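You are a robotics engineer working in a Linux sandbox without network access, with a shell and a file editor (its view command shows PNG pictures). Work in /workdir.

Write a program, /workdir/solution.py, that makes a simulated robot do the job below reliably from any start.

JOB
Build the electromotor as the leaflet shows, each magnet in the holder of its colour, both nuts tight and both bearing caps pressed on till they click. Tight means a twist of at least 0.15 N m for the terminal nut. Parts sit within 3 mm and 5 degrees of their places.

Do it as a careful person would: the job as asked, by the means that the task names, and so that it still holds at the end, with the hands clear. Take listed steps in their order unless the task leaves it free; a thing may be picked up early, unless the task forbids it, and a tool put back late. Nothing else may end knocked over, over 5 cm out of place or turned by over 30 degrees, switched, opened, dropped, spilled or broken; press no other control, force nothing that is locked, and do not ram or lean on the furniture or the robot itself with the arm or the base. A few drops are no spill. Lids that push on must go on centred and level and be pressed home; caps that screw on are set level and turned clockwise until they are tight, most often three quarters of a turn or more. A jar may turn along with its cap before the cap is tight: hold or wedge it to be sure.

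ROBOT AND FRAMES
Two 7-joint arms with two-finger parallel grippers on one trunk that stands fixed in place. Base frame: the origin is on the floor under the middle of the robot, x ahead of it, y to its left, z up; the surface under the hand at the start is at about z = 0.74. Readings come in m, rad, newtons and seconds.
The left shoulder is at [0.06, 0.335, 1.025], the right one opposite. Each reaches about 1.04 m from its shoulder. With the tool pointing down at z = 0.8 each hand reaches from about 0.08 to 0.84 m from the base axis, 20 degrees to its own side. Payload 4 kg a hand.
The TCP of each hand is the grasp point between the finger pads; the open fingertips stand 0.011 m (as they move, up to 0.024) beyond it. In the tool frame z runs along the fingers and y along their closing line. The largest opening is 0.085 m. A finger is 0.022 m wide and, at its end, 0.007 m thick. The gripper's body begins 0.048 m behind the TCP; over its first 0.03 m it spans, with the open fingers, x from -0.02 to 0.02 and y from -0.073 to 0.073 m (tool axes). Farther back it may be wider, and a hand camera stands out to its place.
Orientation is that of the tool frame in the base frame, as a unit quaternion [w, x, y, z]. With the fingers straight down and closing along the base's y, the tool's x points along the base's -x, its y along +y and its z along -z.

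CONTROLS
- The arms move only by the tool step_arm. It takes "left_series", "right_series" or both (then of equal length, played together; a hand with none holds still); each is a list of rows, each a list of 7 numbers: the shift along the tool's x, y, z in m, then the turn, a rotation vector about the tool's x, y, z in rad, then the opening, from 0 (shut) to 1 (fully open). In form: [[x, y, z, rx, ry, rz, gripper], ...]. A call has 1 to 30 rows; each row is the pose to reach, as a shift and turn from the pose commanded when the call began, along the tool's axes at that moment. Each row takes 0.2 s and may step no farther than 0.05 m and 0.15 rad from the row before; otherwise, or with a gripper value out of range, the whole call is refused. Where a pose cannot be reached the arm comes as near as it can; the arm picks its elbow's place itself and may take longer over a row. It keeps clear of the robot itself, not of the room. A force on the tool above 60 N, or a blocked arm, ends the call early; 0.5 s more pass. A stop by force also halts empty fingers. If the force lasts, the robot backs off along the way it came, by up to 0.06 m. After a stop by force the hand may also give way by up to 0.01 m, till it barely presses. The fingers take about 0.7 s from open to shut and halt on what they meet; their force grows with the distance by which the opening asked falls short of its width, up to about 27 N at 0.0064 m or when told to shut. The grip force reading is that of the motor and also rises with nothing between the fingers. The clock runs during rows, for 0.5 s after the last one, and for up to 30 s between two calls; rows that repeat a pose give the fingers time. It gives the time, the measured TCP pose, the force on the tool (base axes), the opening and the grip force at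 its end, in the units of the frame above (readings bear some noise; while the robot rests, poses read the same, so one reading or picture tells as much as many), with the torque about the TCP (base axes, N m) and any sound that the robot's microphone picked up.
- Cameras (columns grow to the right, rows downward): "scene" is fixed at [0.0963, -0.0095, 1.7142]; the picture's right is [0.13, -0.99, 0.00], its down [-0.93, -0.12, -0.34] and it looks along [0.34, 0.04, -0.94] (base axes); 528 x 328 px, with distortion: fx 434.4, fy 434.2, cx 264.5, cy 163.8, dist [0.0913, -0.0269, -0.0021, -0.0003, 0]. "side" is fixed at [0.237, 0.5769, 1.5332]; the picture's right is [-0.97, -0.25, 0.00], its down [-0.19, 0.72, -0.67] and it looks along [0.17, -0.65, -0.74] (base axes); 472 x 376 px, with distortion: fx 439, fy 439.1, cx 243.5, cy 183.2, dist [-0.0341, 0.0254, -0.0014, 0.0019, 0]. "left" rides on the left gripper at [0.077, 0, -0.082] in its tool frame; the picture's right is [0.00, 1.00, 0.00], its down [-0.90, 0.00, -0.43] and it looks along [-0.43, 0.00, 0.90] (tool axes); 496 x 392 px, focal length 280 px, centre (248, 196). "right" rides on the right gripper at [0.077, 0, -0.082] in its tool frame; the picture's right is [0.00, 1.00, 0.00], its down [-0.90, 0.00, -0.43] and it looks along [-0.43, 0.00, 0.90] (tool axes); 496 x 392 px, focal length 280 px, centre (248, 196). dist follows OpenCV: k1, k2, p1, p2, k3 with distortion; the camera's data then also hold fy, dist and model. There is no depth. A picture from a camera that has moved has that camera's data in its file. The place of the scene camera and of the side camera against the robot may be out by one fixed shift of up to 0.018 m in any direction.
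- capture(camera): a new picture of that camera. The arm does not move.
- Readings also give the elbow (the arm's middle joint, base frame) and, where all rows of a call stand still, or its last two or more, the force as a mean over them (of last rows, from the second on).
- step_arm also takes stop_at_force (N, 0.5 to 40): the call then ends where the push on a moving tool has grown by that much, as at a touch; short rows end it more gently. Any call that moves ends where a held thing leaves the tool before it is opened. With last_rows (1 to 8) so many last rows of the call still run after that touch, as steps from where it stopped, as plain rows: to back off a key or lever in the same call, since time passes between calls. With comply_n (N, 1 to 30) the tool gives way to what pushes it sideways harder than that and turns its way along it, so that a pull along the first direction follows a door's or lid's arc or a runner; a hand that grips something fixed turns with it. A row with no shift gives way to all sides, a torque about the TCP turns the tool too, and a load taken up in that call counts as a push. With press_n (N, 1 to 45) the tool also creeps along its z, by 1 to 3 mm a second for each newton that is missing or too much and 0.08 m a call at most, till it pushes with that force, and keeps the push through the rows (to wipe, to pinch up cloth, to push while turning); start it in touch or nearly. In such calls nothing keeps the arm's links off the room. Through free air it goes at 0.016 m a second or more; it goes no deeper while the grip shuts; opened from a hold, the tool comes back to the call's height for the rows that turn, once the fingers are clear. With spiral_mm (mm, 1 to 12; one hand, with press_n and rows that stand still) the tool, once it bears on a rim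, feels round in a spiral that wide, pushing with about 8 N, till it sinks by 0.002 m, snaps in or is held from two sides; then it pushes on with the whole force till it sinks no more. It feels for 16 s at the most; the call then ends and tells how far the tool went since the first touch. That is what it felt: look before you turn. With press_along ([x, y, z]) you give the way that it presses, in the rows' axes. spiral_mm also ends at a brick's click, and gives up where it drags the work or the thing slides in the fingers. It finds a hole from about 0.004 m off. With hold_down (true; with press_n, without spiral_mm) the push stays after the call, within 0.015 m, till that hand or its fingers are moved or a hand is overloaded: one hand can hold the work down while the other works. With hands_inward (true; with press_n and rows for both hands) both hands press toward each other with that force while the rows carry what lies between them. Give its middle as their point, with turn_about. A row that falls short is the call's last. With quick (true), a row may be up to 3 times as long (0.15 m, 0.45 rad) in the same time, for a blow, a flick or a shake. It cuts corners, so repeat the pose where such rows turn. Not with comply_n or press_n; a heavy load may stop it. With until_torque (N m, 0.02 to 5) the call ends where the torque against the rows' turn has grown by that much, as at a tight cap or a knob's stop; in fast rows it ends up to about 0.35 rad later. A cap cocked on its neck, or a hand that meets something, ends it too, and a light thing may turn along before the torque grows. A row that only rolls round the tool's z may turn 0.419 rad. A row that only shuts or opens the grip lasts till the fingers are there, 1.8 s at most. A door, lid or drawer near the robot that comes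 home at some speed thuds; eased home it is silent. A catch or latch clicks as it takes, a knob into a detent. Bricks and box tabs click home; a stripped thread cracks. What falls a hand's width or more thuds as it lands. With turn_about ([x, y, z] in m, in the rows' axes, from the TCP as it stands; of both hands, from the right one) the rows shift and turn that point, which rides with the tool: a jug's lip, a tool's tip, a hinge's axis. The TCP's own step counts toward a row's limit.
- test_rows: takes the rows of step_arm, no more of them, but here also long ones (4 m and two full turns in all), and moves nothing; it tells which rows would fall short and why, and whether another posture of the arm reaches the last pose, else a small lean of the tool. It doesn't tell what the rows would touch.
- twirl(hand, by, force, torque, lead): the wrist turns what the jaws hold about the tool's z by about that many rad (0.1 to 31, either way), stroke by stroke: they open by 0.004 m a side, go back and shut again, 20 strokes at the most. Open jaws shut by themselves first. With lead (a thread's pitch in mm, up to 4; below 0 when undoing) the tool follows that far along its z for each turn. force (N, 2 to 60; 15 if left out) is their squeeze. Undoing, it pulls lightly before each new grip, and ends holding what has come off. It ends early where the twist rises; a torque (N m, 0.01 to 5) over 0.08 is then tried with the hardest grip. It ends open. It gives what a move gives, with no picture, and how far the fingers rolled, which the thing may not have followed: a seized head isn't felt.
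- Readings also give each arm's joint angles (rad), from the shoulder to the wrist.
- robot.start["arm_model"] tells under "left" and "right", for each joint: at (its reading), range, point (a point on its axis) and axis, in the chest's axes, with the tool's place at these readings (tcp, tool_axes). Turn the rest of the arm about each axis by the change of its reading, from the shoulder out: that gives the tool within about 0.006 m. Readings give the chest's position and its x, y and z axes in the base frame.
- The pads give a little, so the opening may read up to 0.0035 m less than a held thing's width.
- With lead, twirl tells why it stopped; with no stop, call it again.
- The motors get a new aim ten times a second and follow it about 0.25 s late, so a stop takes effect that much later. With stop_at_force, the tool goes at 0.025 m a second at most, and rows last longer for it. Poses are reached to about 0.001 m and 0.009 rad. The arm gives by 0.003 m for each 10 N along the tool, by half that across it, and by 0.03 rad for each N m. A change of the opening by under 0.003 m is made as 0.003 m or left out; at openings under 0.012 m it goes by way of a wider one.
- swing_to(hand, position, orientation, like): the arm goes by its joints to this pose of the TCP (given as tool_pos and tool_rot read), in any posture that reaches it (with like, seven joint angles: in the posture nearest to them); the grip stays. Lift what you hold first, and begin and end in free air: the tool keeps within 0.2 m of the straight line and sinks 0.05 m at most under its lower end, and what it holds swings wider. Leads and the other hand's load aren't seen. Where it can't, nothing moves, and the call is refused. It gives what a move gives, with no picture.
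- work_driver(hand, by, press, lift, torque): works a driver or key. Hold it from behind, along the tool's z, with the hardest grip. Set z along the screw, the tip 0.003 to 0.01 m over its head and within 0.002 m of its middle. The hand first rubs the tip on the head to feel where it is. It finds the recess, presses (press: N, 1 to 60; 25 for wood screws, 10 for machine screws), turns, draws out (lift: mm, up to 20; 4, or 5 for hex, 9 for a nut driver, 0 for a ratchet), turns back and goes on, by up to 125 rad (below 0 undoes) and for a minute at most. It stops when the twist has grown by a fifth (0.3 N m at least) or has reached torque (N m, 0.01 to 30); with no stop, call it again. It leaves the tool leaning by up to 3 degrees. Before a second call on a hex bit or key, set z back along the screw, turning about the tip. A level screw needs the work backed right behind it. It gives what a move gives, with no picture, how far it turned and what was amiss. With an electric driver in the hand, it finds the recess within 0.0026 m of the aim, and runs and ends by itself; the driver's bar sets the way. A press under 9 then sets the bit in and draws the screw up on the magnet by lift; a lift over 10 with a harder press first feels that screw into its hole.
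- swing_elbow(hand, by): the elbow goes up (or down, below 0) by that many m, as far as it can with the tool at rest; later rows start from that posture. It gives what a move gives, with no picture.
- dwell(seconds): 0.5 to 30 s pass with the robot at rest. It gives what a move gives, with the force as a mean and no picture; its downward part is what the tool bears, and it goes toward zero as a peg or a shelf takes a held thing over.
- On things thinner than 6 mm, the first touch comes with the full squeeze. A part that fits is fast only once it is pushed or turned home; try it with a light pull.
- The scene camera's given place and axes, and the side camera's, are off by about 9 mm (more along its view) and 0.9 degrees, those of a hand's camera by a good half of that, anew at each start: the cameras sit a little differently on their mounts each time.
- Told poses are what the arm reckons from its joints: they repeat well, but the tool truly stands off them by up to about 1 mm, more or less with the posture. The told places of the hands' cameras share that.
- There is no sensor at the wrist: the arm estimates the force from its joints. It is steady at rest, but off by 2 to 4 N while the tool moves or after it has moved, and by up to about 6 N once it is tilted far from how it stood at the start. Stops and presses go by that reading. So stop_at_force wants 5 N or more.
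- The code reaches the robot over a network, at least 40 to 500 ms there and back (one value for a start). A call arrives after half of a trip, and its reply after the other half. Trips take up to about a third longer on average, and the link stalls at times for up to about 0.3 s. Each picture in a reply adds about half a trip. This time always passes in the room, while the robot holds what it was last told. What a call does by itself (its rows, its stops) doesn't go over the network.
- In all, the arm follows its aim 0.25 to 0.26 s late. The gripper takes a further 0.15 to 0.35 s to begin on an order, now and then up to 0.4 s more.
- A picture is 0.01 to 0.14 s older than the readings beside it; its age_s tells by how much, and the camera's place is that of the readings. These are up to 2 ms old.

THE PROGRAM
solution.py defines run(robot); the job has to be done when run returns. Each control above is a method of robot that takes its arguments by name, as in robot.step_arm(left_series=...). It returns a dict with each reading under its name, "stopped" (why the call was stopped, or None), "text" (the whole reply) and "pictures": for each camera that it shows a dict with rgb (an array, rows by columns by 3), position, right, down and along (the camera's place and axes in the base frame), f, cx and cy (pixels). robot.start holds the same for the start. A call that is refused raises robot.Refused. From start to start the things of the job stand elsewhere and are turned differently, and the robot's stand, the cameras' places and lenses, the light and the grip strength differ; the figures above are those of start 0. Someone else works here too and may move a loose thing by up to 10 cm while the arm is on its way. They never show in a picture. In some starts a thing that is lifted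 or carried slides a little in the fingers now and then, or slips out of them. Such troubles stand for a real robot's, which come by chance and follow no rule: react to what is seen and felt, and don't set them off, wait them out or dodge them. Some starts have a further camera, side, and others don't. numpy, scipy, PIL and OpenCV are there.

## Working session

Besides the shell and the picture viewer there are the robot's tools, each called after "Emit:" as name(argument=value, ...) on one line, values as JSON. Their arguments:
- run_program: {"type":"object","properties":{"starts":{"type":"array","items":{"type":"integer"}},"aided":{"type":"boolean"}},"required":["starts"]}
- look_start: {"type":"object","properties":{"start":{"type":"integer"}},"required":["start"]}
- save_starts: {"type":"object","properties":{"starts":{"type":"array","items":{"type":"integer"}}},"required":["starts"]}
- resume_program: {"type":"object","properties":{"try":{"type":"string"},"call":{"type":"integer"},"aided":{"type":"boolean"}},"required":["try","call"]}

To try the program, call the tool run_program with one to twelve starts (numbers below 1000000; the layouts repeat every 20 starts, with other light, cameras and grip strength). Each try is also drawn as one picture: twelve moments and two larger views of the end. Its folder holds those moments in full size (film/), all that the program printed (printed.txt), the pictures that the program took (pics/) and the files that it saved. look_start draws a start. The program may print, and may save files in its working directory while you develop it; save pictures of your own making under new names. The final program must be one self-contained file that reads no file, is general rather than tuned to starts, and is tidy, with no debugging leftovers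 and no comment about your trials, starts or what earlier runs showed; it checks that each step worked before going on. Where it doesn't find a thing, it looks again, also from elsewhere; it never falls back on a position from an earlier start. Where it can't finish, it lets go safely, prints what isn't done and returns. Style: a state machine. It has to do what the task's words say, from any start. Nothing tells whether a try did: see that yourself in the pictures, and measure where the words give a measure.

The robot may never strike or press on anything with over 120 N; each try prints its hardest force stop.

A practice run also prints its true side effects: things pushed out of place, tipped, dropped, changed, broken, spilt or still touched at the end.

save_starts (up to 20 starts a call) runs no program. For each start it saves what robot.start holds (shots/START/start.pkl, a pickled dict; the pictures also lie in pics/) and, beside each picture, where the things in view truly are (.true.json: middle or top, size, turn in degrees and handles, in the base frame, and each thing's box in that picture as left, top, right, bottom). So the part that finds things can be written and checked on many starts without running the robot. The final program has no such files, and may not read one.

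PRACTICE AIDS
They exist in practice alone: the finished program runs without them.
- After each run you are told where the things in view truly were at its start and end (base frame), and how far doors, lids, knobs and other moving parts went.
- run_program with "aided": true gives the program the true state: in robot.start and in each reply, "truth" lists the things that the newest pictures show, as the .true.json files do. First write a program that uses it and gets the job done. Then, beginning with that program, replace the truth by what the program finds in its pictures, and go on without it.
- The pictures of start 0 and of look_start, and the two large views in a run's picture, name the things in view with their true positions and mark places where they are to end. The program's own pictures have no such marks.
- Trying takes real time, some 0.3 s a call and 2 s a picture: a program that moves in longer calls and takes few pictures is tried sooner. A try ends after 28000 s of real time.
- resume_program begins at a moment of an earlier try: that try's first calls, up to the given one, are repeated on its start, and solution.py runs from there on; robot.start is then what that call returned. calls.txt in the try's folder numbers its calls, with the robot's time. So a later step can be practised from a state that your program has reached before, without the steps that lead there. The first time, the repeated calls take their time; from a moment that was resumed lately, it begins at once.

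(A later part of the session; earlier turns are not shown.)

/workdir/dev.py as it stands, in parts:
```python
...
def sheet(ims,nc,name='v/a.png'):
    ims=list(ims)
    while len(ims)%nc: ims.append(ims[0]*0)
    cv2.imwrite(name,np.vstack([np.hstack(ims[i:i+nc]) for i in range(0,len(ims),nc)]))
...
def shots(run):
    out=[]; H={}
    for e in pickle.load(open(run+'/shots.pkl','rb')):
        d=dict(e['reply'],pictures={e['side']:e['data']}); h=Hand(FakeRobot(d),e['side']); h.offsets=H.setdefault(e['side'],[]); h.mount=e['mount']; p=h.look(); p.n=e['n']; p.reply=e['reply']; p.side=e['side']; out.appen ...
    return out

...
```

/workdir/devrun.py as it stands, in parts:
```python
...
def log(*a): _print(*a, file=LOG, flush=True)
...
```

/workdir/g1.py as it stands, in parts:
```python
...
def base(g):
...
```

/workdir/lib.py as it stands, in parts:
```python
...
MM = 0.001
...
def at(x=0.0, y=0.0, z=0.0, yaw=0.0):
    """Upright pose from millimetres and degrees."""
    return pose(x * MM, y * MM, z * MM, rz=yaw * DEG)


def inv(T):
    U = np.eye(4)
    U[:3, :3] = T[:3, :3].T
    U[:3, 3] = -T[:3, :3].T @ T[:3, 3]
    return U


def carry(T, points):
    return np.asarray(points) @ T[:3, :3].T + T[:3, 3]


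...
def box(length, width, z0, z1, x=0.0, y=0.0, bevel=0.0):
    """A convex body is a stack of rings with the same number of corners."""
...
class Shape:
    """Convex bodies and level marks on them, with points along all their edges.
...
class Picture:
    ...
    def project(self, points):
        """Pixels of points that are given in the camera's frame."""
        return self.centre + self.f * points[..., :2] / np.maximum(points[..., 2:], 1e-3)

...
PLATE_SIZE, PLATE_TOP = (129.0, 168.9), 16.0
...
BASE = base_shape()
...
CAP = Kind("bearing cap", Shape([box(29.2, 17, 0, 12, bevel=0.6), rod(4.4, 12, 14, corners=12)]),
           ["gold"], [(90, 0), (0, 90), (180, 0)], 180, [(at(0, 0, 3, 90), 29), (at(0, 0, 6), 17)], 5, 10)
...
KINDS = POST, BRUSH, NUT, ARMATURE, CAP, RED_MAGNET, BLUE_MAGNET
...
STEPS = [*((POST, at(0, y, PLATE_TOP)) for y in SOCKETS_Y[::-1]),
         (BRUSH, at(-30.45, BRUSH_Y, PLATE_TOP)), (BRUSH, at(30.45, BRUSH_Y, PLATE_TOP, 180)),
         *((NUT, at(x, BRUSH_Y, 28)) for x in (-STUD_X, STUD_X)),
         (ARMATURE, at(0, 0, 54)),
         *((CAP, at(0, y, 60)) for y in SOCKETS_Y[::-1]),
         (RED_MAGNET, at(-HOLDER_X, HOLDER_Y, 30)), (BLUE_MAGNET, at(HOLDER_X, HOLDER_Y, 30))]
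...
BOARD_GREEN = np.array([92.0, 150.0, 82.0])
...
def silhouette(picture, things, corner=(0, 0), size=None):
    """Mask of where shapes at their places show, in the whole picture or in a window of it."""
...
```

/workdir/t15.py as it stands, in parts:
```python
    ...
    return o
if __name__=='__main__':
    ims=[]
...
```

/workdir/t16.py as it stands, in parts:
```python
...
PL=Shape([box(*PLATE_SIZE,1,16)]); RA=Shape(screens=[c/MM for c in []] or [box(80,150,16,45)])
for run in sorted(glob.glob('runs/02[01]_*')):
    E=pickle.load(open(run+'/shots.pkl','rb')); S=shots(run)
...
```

Emit:
run_program(starts=[0,3,5,14], aided=true)

```text
start 0: the program ran to its end; ended at 469 s after 234 calls; force stops 0; side effects: none; picture: runs/023_start0/film.png
truly, at the start (base frame, m): bearing post middle [0.34, 0.27, 0.789], turned -90.0 degrees; bearing post middle [0.34, 0.205, 0.789], turned -90.0 degrees; wound armature middle [0.51, -0.173, 0.787], turned 0.0 degrees; red magnet block middle [0.49, 0.275, 0.785], turned -90.0 degrees; blue magnet block middle [0.49, 0.2, 0.785], turned -90.0 degrees; brush holder middle [0.394, -0.115, 0.79], turned -90.0 degrees; brush holder middle [0.394, -0.17, 0.79], turned -90.0 degrees; bearing cap middle [0.41, 0.27, 0.772], turned -90.0 degrees; bearing cap middle [0.41, 0.205, 0.772], turned -90.0 degrees; terminal nut middle [0.33, -0.23, 0.772], turned -90.0 degrees; terminal nut middle [0.395, -0.23, 0.772], turned -90.0 degrees; electromotor leaflet middle [0.727, -0.065, 0.873], turned -97.0 degrees; motor base middle [0.42, 0.035, 0.786], turned -90.0 degrees; electromotor board middle [0.425, 0.025, 0.765], turned -90.0 degrees
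truly, at the end (base frame, m): bearing post middle [0.42, 0.245, 0.777], turned -78.0 degrees; bearing post middle [0.326, 0.164, 0.771], turned 4.0 degrees; wound armature middle [0.326, 0.039, 0.79], turned -106.0 degrees; red magnet block middle [0.423, 0.033, 0.802], turned -84.0 degrees; blue magnet block middle [0.461, 0.157, 0.785], turned -94.0 degrees; brush holder middle [0.418, -0.095, 0.79], turned -129.0 degrees; brush holder middle [0.399, 0.054, 0.791], turned -96.0 degrees; bearing cap middle [0.436, 0.165, 0.772], turned -119.0 degrees; bearing cap middle [0.383, -0.023, 0.788], turned -24.0 degrees; terminal nut middle [0.358, -0.181, 0.772], turned -158.0 degrees; terminal nut middle [0.474, 0.008, 0.788], turned -154.0 degrees; motor base middle [0.419, 0.035, 0.786], turned -90.0 degrees; electromotor board middle [0.425, 0.025, 0.765], turned -90.0 degrees; electromotor leaflet middle [0.727, -0.065, 0.873], turned -97.0 degrees
bearing post board [-94. 129.   6.] 90
bearing post board [  2. 209.  12.] 90
brush holder board [  -3. -131.   25.] 0
brush holder base [-16.  23.  25.] 119
terminal nut base [ 53. -28.  23.] 180
terminal nut board [ -64. -217.    7.] 0
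armature base [-94.   4.  25.] 112
bearing cap base [-38. -59.  23.] 0
bearing cap board [ 16. 129.   7.] 180
red magnet base [ 4. -3. 37.] 47
blue magnet board [ 41. 121.  20.] 0
robot time 468.9 real 214 calls 234

start 3: the program ran to its end; ended at 445 s after 234 calls; force stops 0; side effects: none; picture: runs/023_start3/film.png
truly, at the start (base frame, m): bearing post middle [0.34, 0.27, 0.789], turned -90.0 degrees; bearing post middle [0.34, 0.205, 0.789], turned -90.0 degrees; wound armature middle [0.51, -0.173, 0.787], turned 0.0 degrees; red magnet block middle [0.49, 0.275, 0.785], turned -90.0 degrees; blue magnet block middle [0.49, 0.2, 0.785], turned -90.0 degrees; brush holder middle [0.394, -0.115, 0.79], turned -90.0 degrees; brush holder middle [0.394, -0.17, 0.79], turned -90.0 degrees; bearing cap middle [0.41, 0.27, 0.772], turned -90.0 degrees; bearing cap middle [0.41, 0.205, 0.772], turned -90.0 degrees; terminal nut middle [0.33, -0.23, 0.772], turned -90.0 degrees; terminal nut middle [0.395, -0.23, 0.772], turned -90.0 degrees; electromotor leaflet middle [0.732, 0.142, 0.873], turned -101.0 degrees; motor base middle [0.42, 0.035, 0.786], turned -90.0 degrees; electromotor board middle [0.425, 0.025, 0.765], turned -90.0 degrees
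truly, at the end (base frame, m): bearing post middle [0.33, 0.281, 0.771], turned -36.0 degrees; bearing post middle [0.377, 0.225, 0.771], turned -73.0 degrees; wound armature middle [0.466, -0.13, 0.784], turned -1.0 degrees; red magnet block middle [0.441, 0.27, 0.78], turned -8.0 degrees; blue magnet block middle [0.425, 0.069, 0.801], turned -40.0 degrees; brush holder middle [0.495, 0.135, 0.773], turned 88.0 degrees; brush holder middle [0.286, -0.028, 0.773], turned 28.0 degrees; bearing cap middle [0.435, 0.008, 0.791], turned 27.0 degrees; bearing cap middle [0.423, 0.175, 0.772], turned -61.0 degrees; terminal nut middle [0.368, -0.186, 0.772], turned -91.0 degrees; terminal nut middle [0.499, 0.064, 0.777], turned 26.0 degrees; motor base middle [0.42, 0.035, 0.786], turned -90.0 degrees; electromotor board middle [0.425, 0.025, 0.765], turned -90.0 degrees; electromotor leaflet middle [0.732, 0.142, 0.873], turned -101.0 degrees
bearing post board [-43. 190.   7.] 90
bearing post board [-90. 246.   7.] 90
brush holder base [73. 99.  9.] 90
brush holder base [-134.  -63.    9.] 90
terminal nut base [80. 29. 12.] 90
terminal nut board [ -52. -221.    7.] 0
armature board [  46. -165.   19.] 90
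bearing cap board [  3. 140.   8.] 0
bearing cap base [ 15. -27.  27.] 158
red magnet board [ 21. 235.  16.] 90
blue magnet base [ 5. 34. 37.] 94
robot time 444.6 real 208 calls 234

start 5: the program ran to its end; ended at 415 s after 233 calls; force stops 0; side effects: dcm post on the floor; picture: runs/023_start5/film.png
truly, at the start (base frame, m): bearing post middle [0.34, 0.22, 0.789], turned -90.0 degrees; bearing post middle [0.34, 0.155, 0.789], turned -90.0 degrees; wound armature middle [0.51, -0.223, 0.787], turned 0.0 degrees; red magnet block middle [0.49, 0.225, 0.785], turned -90.0 degrees; blue magnet block middle [0.49, 0.15, 0.785], turned -90.0 degrees; brush holder middle [0.394, -0.165, 0.79], turned -90.0 degrees; brush holder middle [0.394, -0.22, 0.79], turned -90.0 degrees; bearing cap middle [0.41, 0.22, 0.772], turned -90.0 degrees; bearing cap middle [0.41, 0.155, 0.772], turned -90.0 degrees; terminal nut middle [0.33, -0.28, 0.772], turned -90.0 degrees; terminal nut middle [0.395, -0.28, 0.772], turned -90.0 degrees; motor base middle [0.42, -0.015, 0.786], turned -90.0 degrees; electromotor board middle [0.425, -0.025, 0.765], turned -90.0 degrees; electromotor leaflet middle [0.704, 0.101, 0.873], turned -93.0 degrees
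truly, at the end (base frame, m): bearing post middle [0.316, 0.168, 0.771], turned 35.0 degrees; bearing post middle [0.342, 0.545, 0.006], turned 155.0 degrees; wound armature middle [0.415, -0.016, 0.82], turned -94.0 degrees; red magnet block middle [0.414, 0.11, 0.77], turned 117.0 degrees; blue magnet block middle [0.466, -0.031, 0.797], turned -37.0 degrees; brush holder middle [0.406, -0.156, 0.773], turned 144.0 degrees; brush holder middle [0.373, -0.055, 0.79], turned -124.0 degrees; bearing cap middle [0.559, -0.046, 0.772], turned 99.0 degrees; bearing cap middle [0.373, 0.09, 0.772], turned 42.0 degrees; terminal nut middle [0.479, 0.051, 0.788], turned -31.0 degrees; terminal nut middle [0.393, -0.212, 0.772], turned 122.0 degrees; electromotor leaflet middle [0.704, 0.101, 0.873], turned -93.0 degrees; motor base middle [0.42, -0.015, 0.786], turned -90.0 degrees; electromotor board middle [0.425, -0.025, 0.765], turned -90.0 degrees
bearing post base [ -78.  559. -759.] 90
bearing post board [-104.  183.    6.] 90
brush holder board [ -14. -141.    9.] 90
brush holder base [-48. -41.  26.] 132
terminal nut board [ -26. -197.    8.] 180
terminal nut base [58. 65. 23.] 180
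armature base [-5. -1. 56.] 94
bearing cap board [  5. 139.   7.] 0
bearing cap base [139. -32.   7.] 0
red magnet board [ -6. 125.   5.] 90
blue magnet base [ 46. -17.  32.] 90
robot time 415.3 real 201 calls 233

start 14: the program ran to its end; ended at 409 s after 230 calls; force stops 0; side effects: none; picture: runs/023_start14/film.png
truly, at the start (base frame, m): bearing post middle [0.39, 0.27, 0.789], turned -90.0 degrees; bearing post middle [0.39, 0.205, 0.789], turned -90.0 degrees; wound armature middle [0.56, -0.173, 0.787], turned 0.0 degrees; red magnet block middle [0.54, 0.275, 0.785], turned -90.0 degrees; blue magnet block middle [0.54, 0.2, 0.785], turned -90.0 degrees; brush holder middle [0.444, -0.115, 0.79], turned -90.0 degrees; brush holder middle [0.444, -0.17, 0.79], turned -90.0 degrees; bearing cap middle [0.46, 0.27, 0.772], turned -90.0 degrees; bearing cap middle [0.46, 0.205, 0.772], turned -90.0 degrees; terminal nut middle [0.38, -0.23, 0.772], turned -90.0 degrees; terminal nut middle [0.445, -0.23, 0.772], turned -90.0 degrees; motor base middle [0.47, 0.035, 0.786], turned -90.0 degrees; electromotor board middle [0.475, 0.025, 0.765], turned -90.0 degrees; electromotor leaflet middle [0.785, 0.149, 0.873], turned -89.0 degrees
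truly, at the end (base frame, m): bearing post middle [0.446, 0.255, 0.78], turned -105.0 degrees; bearing post middle [0.373, 0.145, 0.771], turned 55.0 degrees; wound armature middle [0.52, -0.15, 0.784], turned -76.0 degrees; red magnet block middle [0.374, -0.077, 0.77], turned 33.0 degrees; blue magnet block middle [0.474, 0.042, 0.812], turned -112.0 degrees; brush holder middle [0.557, -0.019, 0.781], turned -169.0 degrees; brush holder middle [0.469, -0.095, 0.773], turned 66.0 degrees; bearing cap middle [0.46, 0.271, 0.772], turned -91.0 degrees; bearing cap middle [0.378, 0.114, 0.773], turned 121.0 degrees; terminal nut middle [0.473, -0.001, 0.788], turned -131.0 degrees; terminal nut middle [0.41, -0.199, 0.772], turned -7.0 degrees; motor base middle [0.47, 0.035, 0.786], turned -90.0 degrees; electromotor board middle [0.475, 0.025, 0.765], turned -90.0 degrees; electromotor leaflet middle [0.785, 0.149, 0.873], turned -89.0 degrees
bearing post board [-80.  97.  12.] 90
bearing post board [-23. 219.  15.] 66
brush holder base [ 55. -25.  50.] 42
brush holder board [ -10. -167.   26.] 0
terminal nut board [ -60. -235.    8.] 180
terminal nut base [  3. -37.  24.] 180
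armature board [  50. -186.   20.] 90
bearing cap base [-92.  78.   8.] 90
trouble: the bearing cap is not where it was
trouble: the bearing cap is not where it was
red magnet base [ -96. -113.    6.] 90
blue magnet base [ 4.  6. 48.] 90
robot time 409.4 real 202 calls 230
```

```bash
cd /workdir && cat > t18.py <<'E'
from dev import *
import glob
def drops(prefix='023'):
    out=[]
    for run in sorted(glob.glob(f'runs/{prefix}_*')):
        S=shots(run); E=pickle.load(open(run+'/shots.pkl','rb'))
        for name,c,i,t in pickle.load(open(run+'/drops.pkl','rb')):
            if c[2]>0.7: out.append(dict(run=run[5:],kind=[k for k in KINDS if k.name==name][0],c=c,pics=S[i:i+3],high=S[i-1],t=t,base=E[i]['job']['job']['base'][1],job=E[i]['job']['job'],i=i))
    return out
def crop(p,c,r,size=170):
    q=p.project(carry(inv(p.camera),c)); M=np.array([[size/2/r,0,size/2-q[0]*size/2/r],[0,size/2/r,size/2-q[1]*size/2/r]])
    return cv2.warpAffine(p.rgb[...,::-1].copy(),M,(size,size),flags=cv2.INTER_CUBIC),M
if __name__=='__main__':
    D=drops(); ims=[]
    for n,d in enumerate(D):
        if d['kind'].name.split()[-1] in sys.argv[1:]:
            for p in d['pics']:
                im=crop(p,d['c'],d['kind'].shape.radius*1e3*1.75+6)[0]; cv2.putText(im,f"{n} t{d['t']['tilt']}",(2,12),0,0.45,(255,255,255),1); ims.append(im)
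    sheet(ims,9)
E
python3 t18.py cap nut magnet
```

```text
(no output)
```

View /workdir/v/a.png

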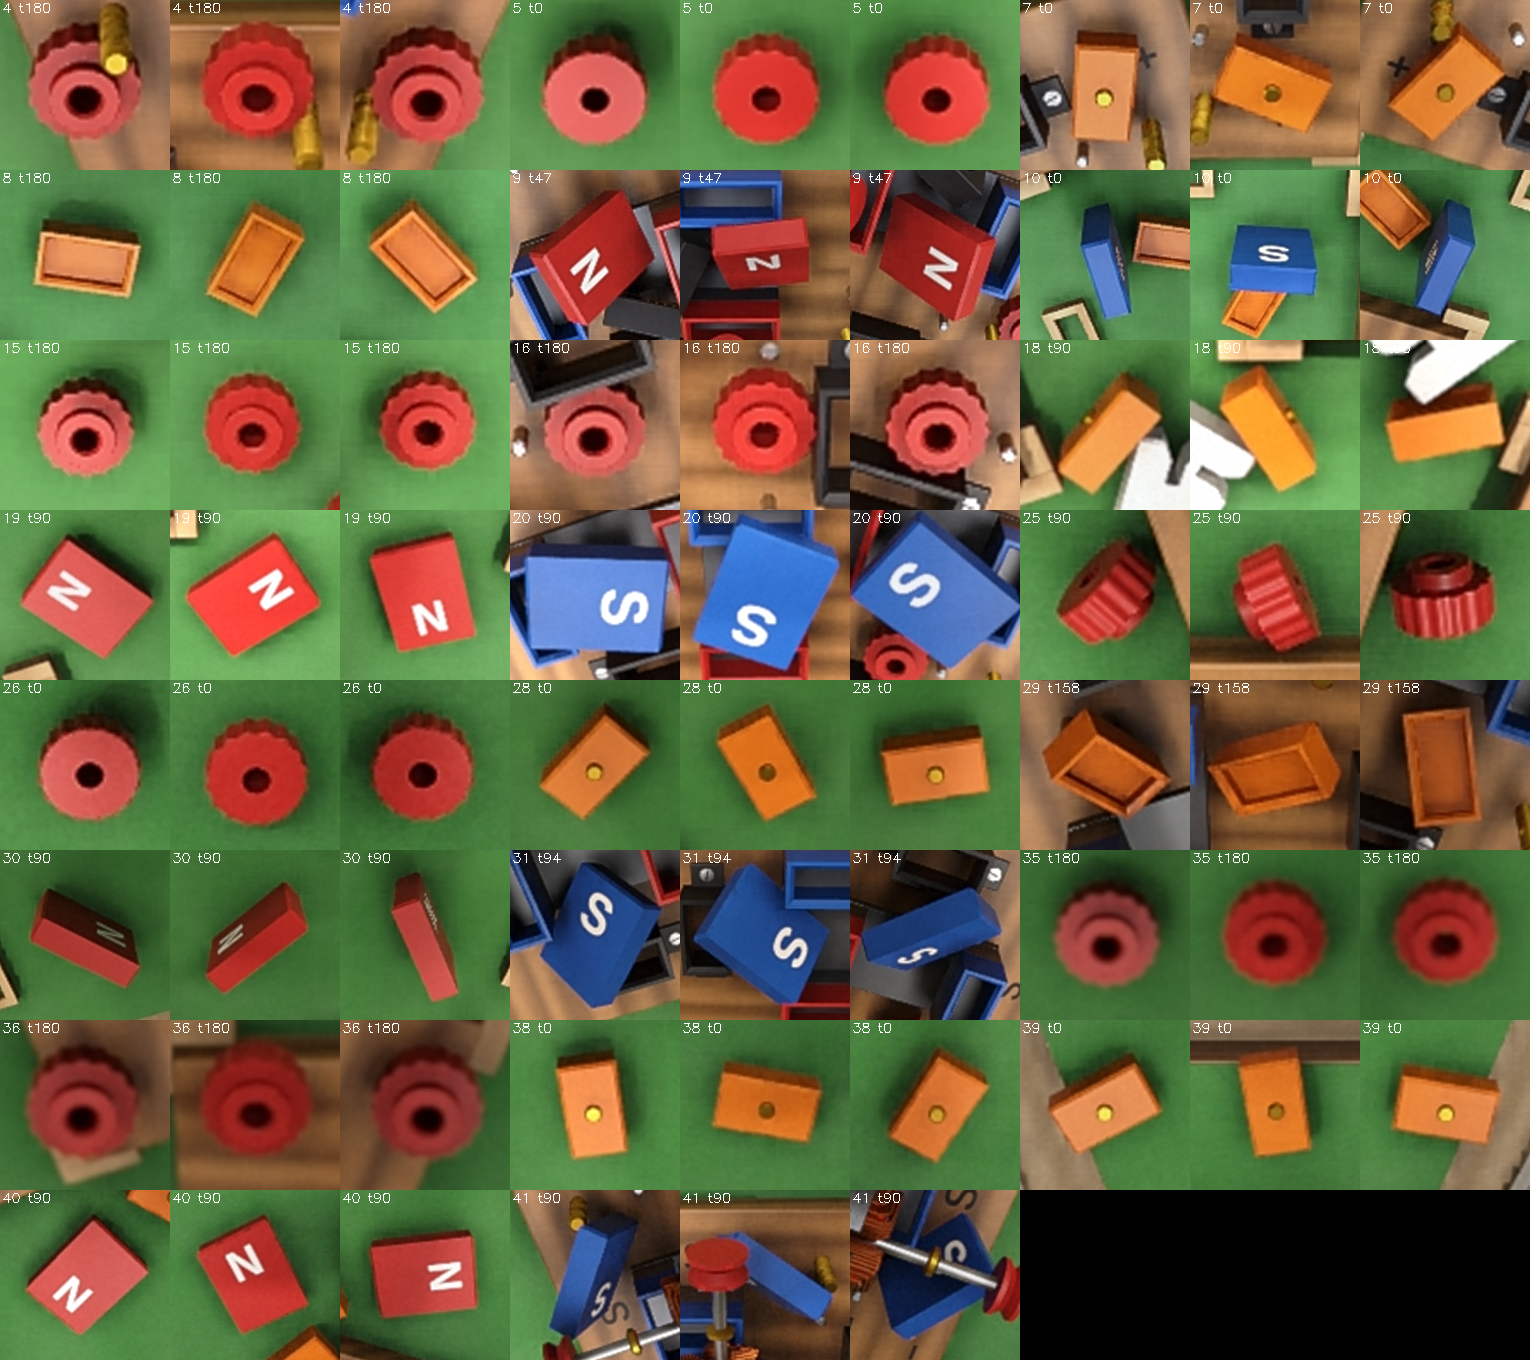

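```bash
cd /workdir && python3 t18.py post holder armature
```

```text
(no output)
```

View /workdir/v/a.png

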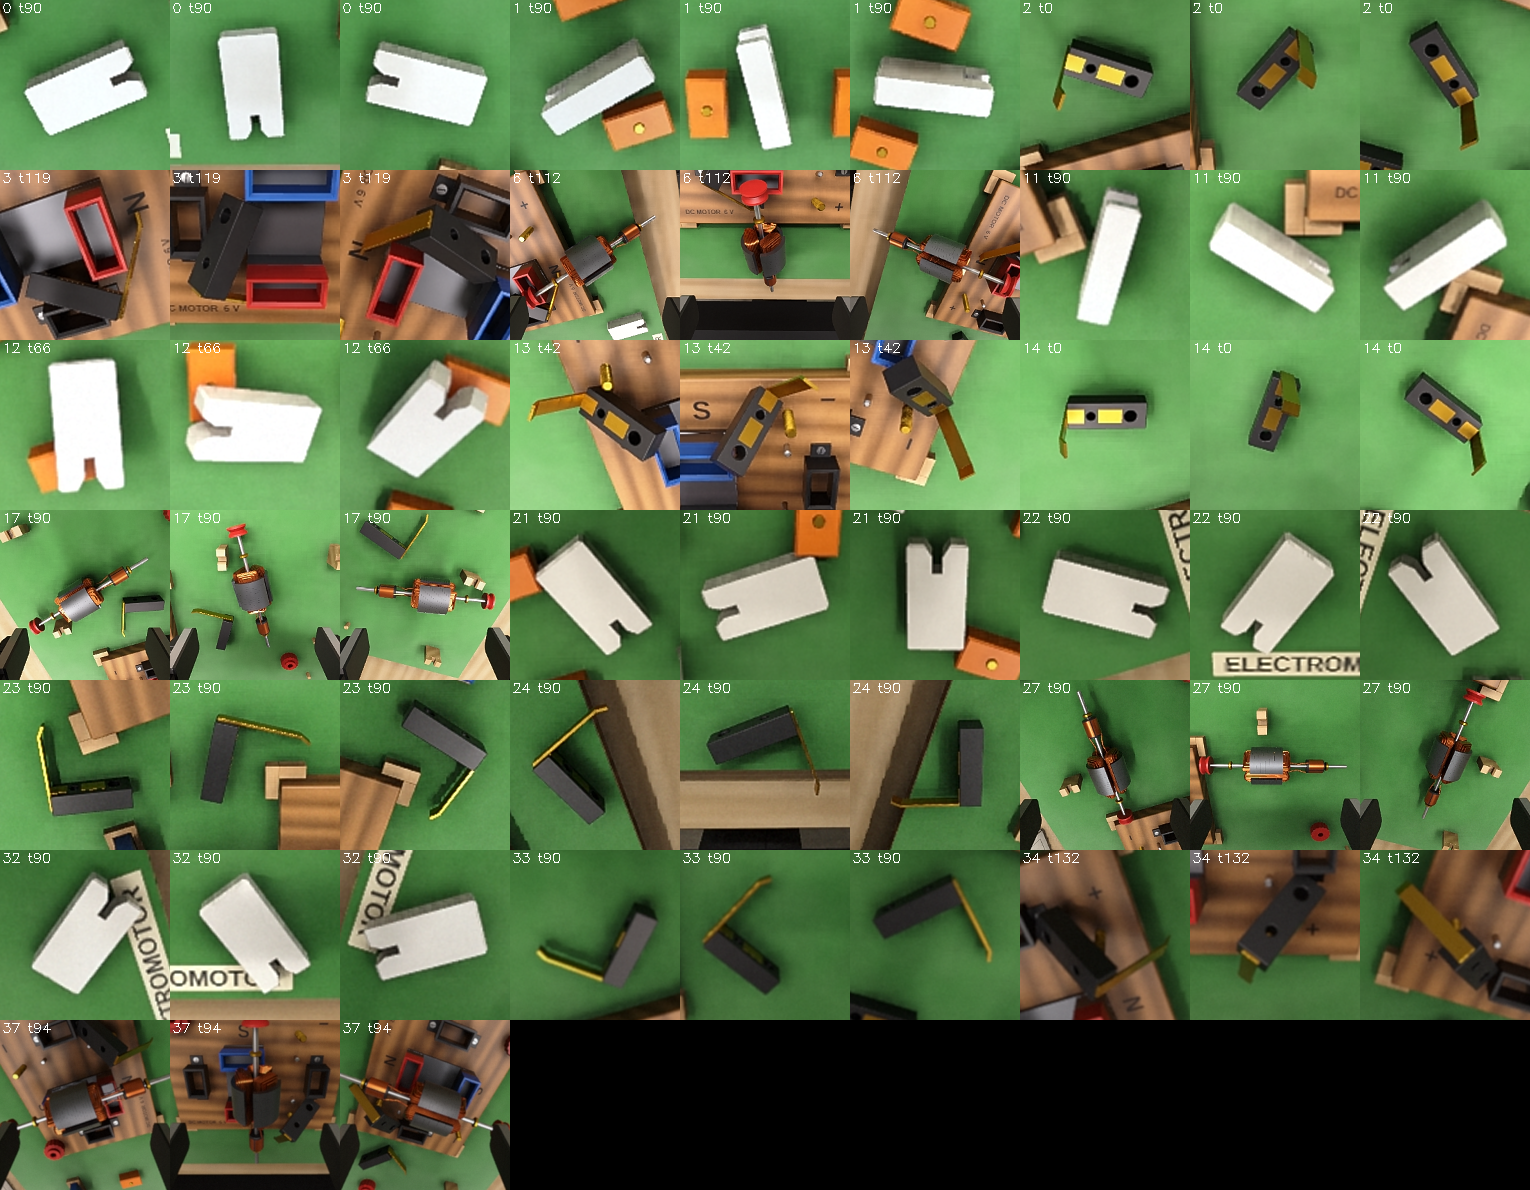

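```bash
cd /workdir && cat > t19.py <<'E'
from dev import *
import glob
def bal(p):
    r,g,b=np.moveaxis(p.smooth+8,2,0); board=p.smooth[(g>1.2*r)&(g>1.2*b)]
    return p.smooth*BOARD_GREEN/np.median(board,0)+8
PL=Shape([box(*PLATE_SIZE,1,16)]); ims=[]
RAI=Shape(screens=[c.reshape(2,-1,3)/MM for c in BASE.corners[1:]])
for run in sorted(glob.glob('runs/02[01]_*')):
    E=pickle.load(open(run+'/shots.pkl','rb')); S=shots(run); im=np.zeros((220,260,3),np.uint8); k=np.ones((5,5),np.uint8)
    for e,p in zip(E,S):
        j=e['job']['job']; n=len(j['done'][1]); base=j['base'][1]
        if n in (8,9,10) and j['held'][1] is None:
            c=bal(p); r,g,b=np.moveaxis(c,2,0)
            things=[(kk.shape,base@s) for kk,s in STEPS[:n+1]]+p.fingers+[(RAI,base)]
            pl=(cv2.erode(silhouette(p,[(PL,base)]).astype(np.uint8),k)>0)&~(cv2.dilate(silhouette(p,things).astype(np.uint8),k)>0)
            cap=(cv2.erode(silhouette(p,[(CAP.shape,base@STEPS[7][1])]).astype(np.uint8),k)>0)&~silhouette(p,p.fingers)
            for m,ch in (pl,1),(cap,2):
                x=np.clip(r[m]*0.8,0,259).astype(int); y=np.clip(219-np.log(r/b)[m]*100,0,219).astype(int)
                h=np.zeros((220,260)); np.add.at(h,(y,x),1); im[...,ch]=np.maximum(im[...,ch],np.clip(h*(25 if ch==1 else 120),0,255))
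    xs=np.arange(40,325); 
    for x in xs: im[int(np.clip(219-100*(0.55+60/x),0,219)),int(x*.8)]=255
    im[219-50,::4]=255; im[219-100,::4]=255; im[::4,80]=255; im[::4,160]=255
    cv2.putText(im,run[9:],(2,12),0,0.45,(255,255,255),1); ims.append(im)
sheet(ims,6)
E
python3 t19.py
```

```text
numpy/_core/fromnumeric.py:3860: RuntimeWarning: Mean of empty slice.
  return _methods._mean(a, axis=axis, dtype=dtype,
numpy/_core/_methods.py:136: RuntimeWarning: invalid value encountered in divide
  ret = um.true_divide(
```

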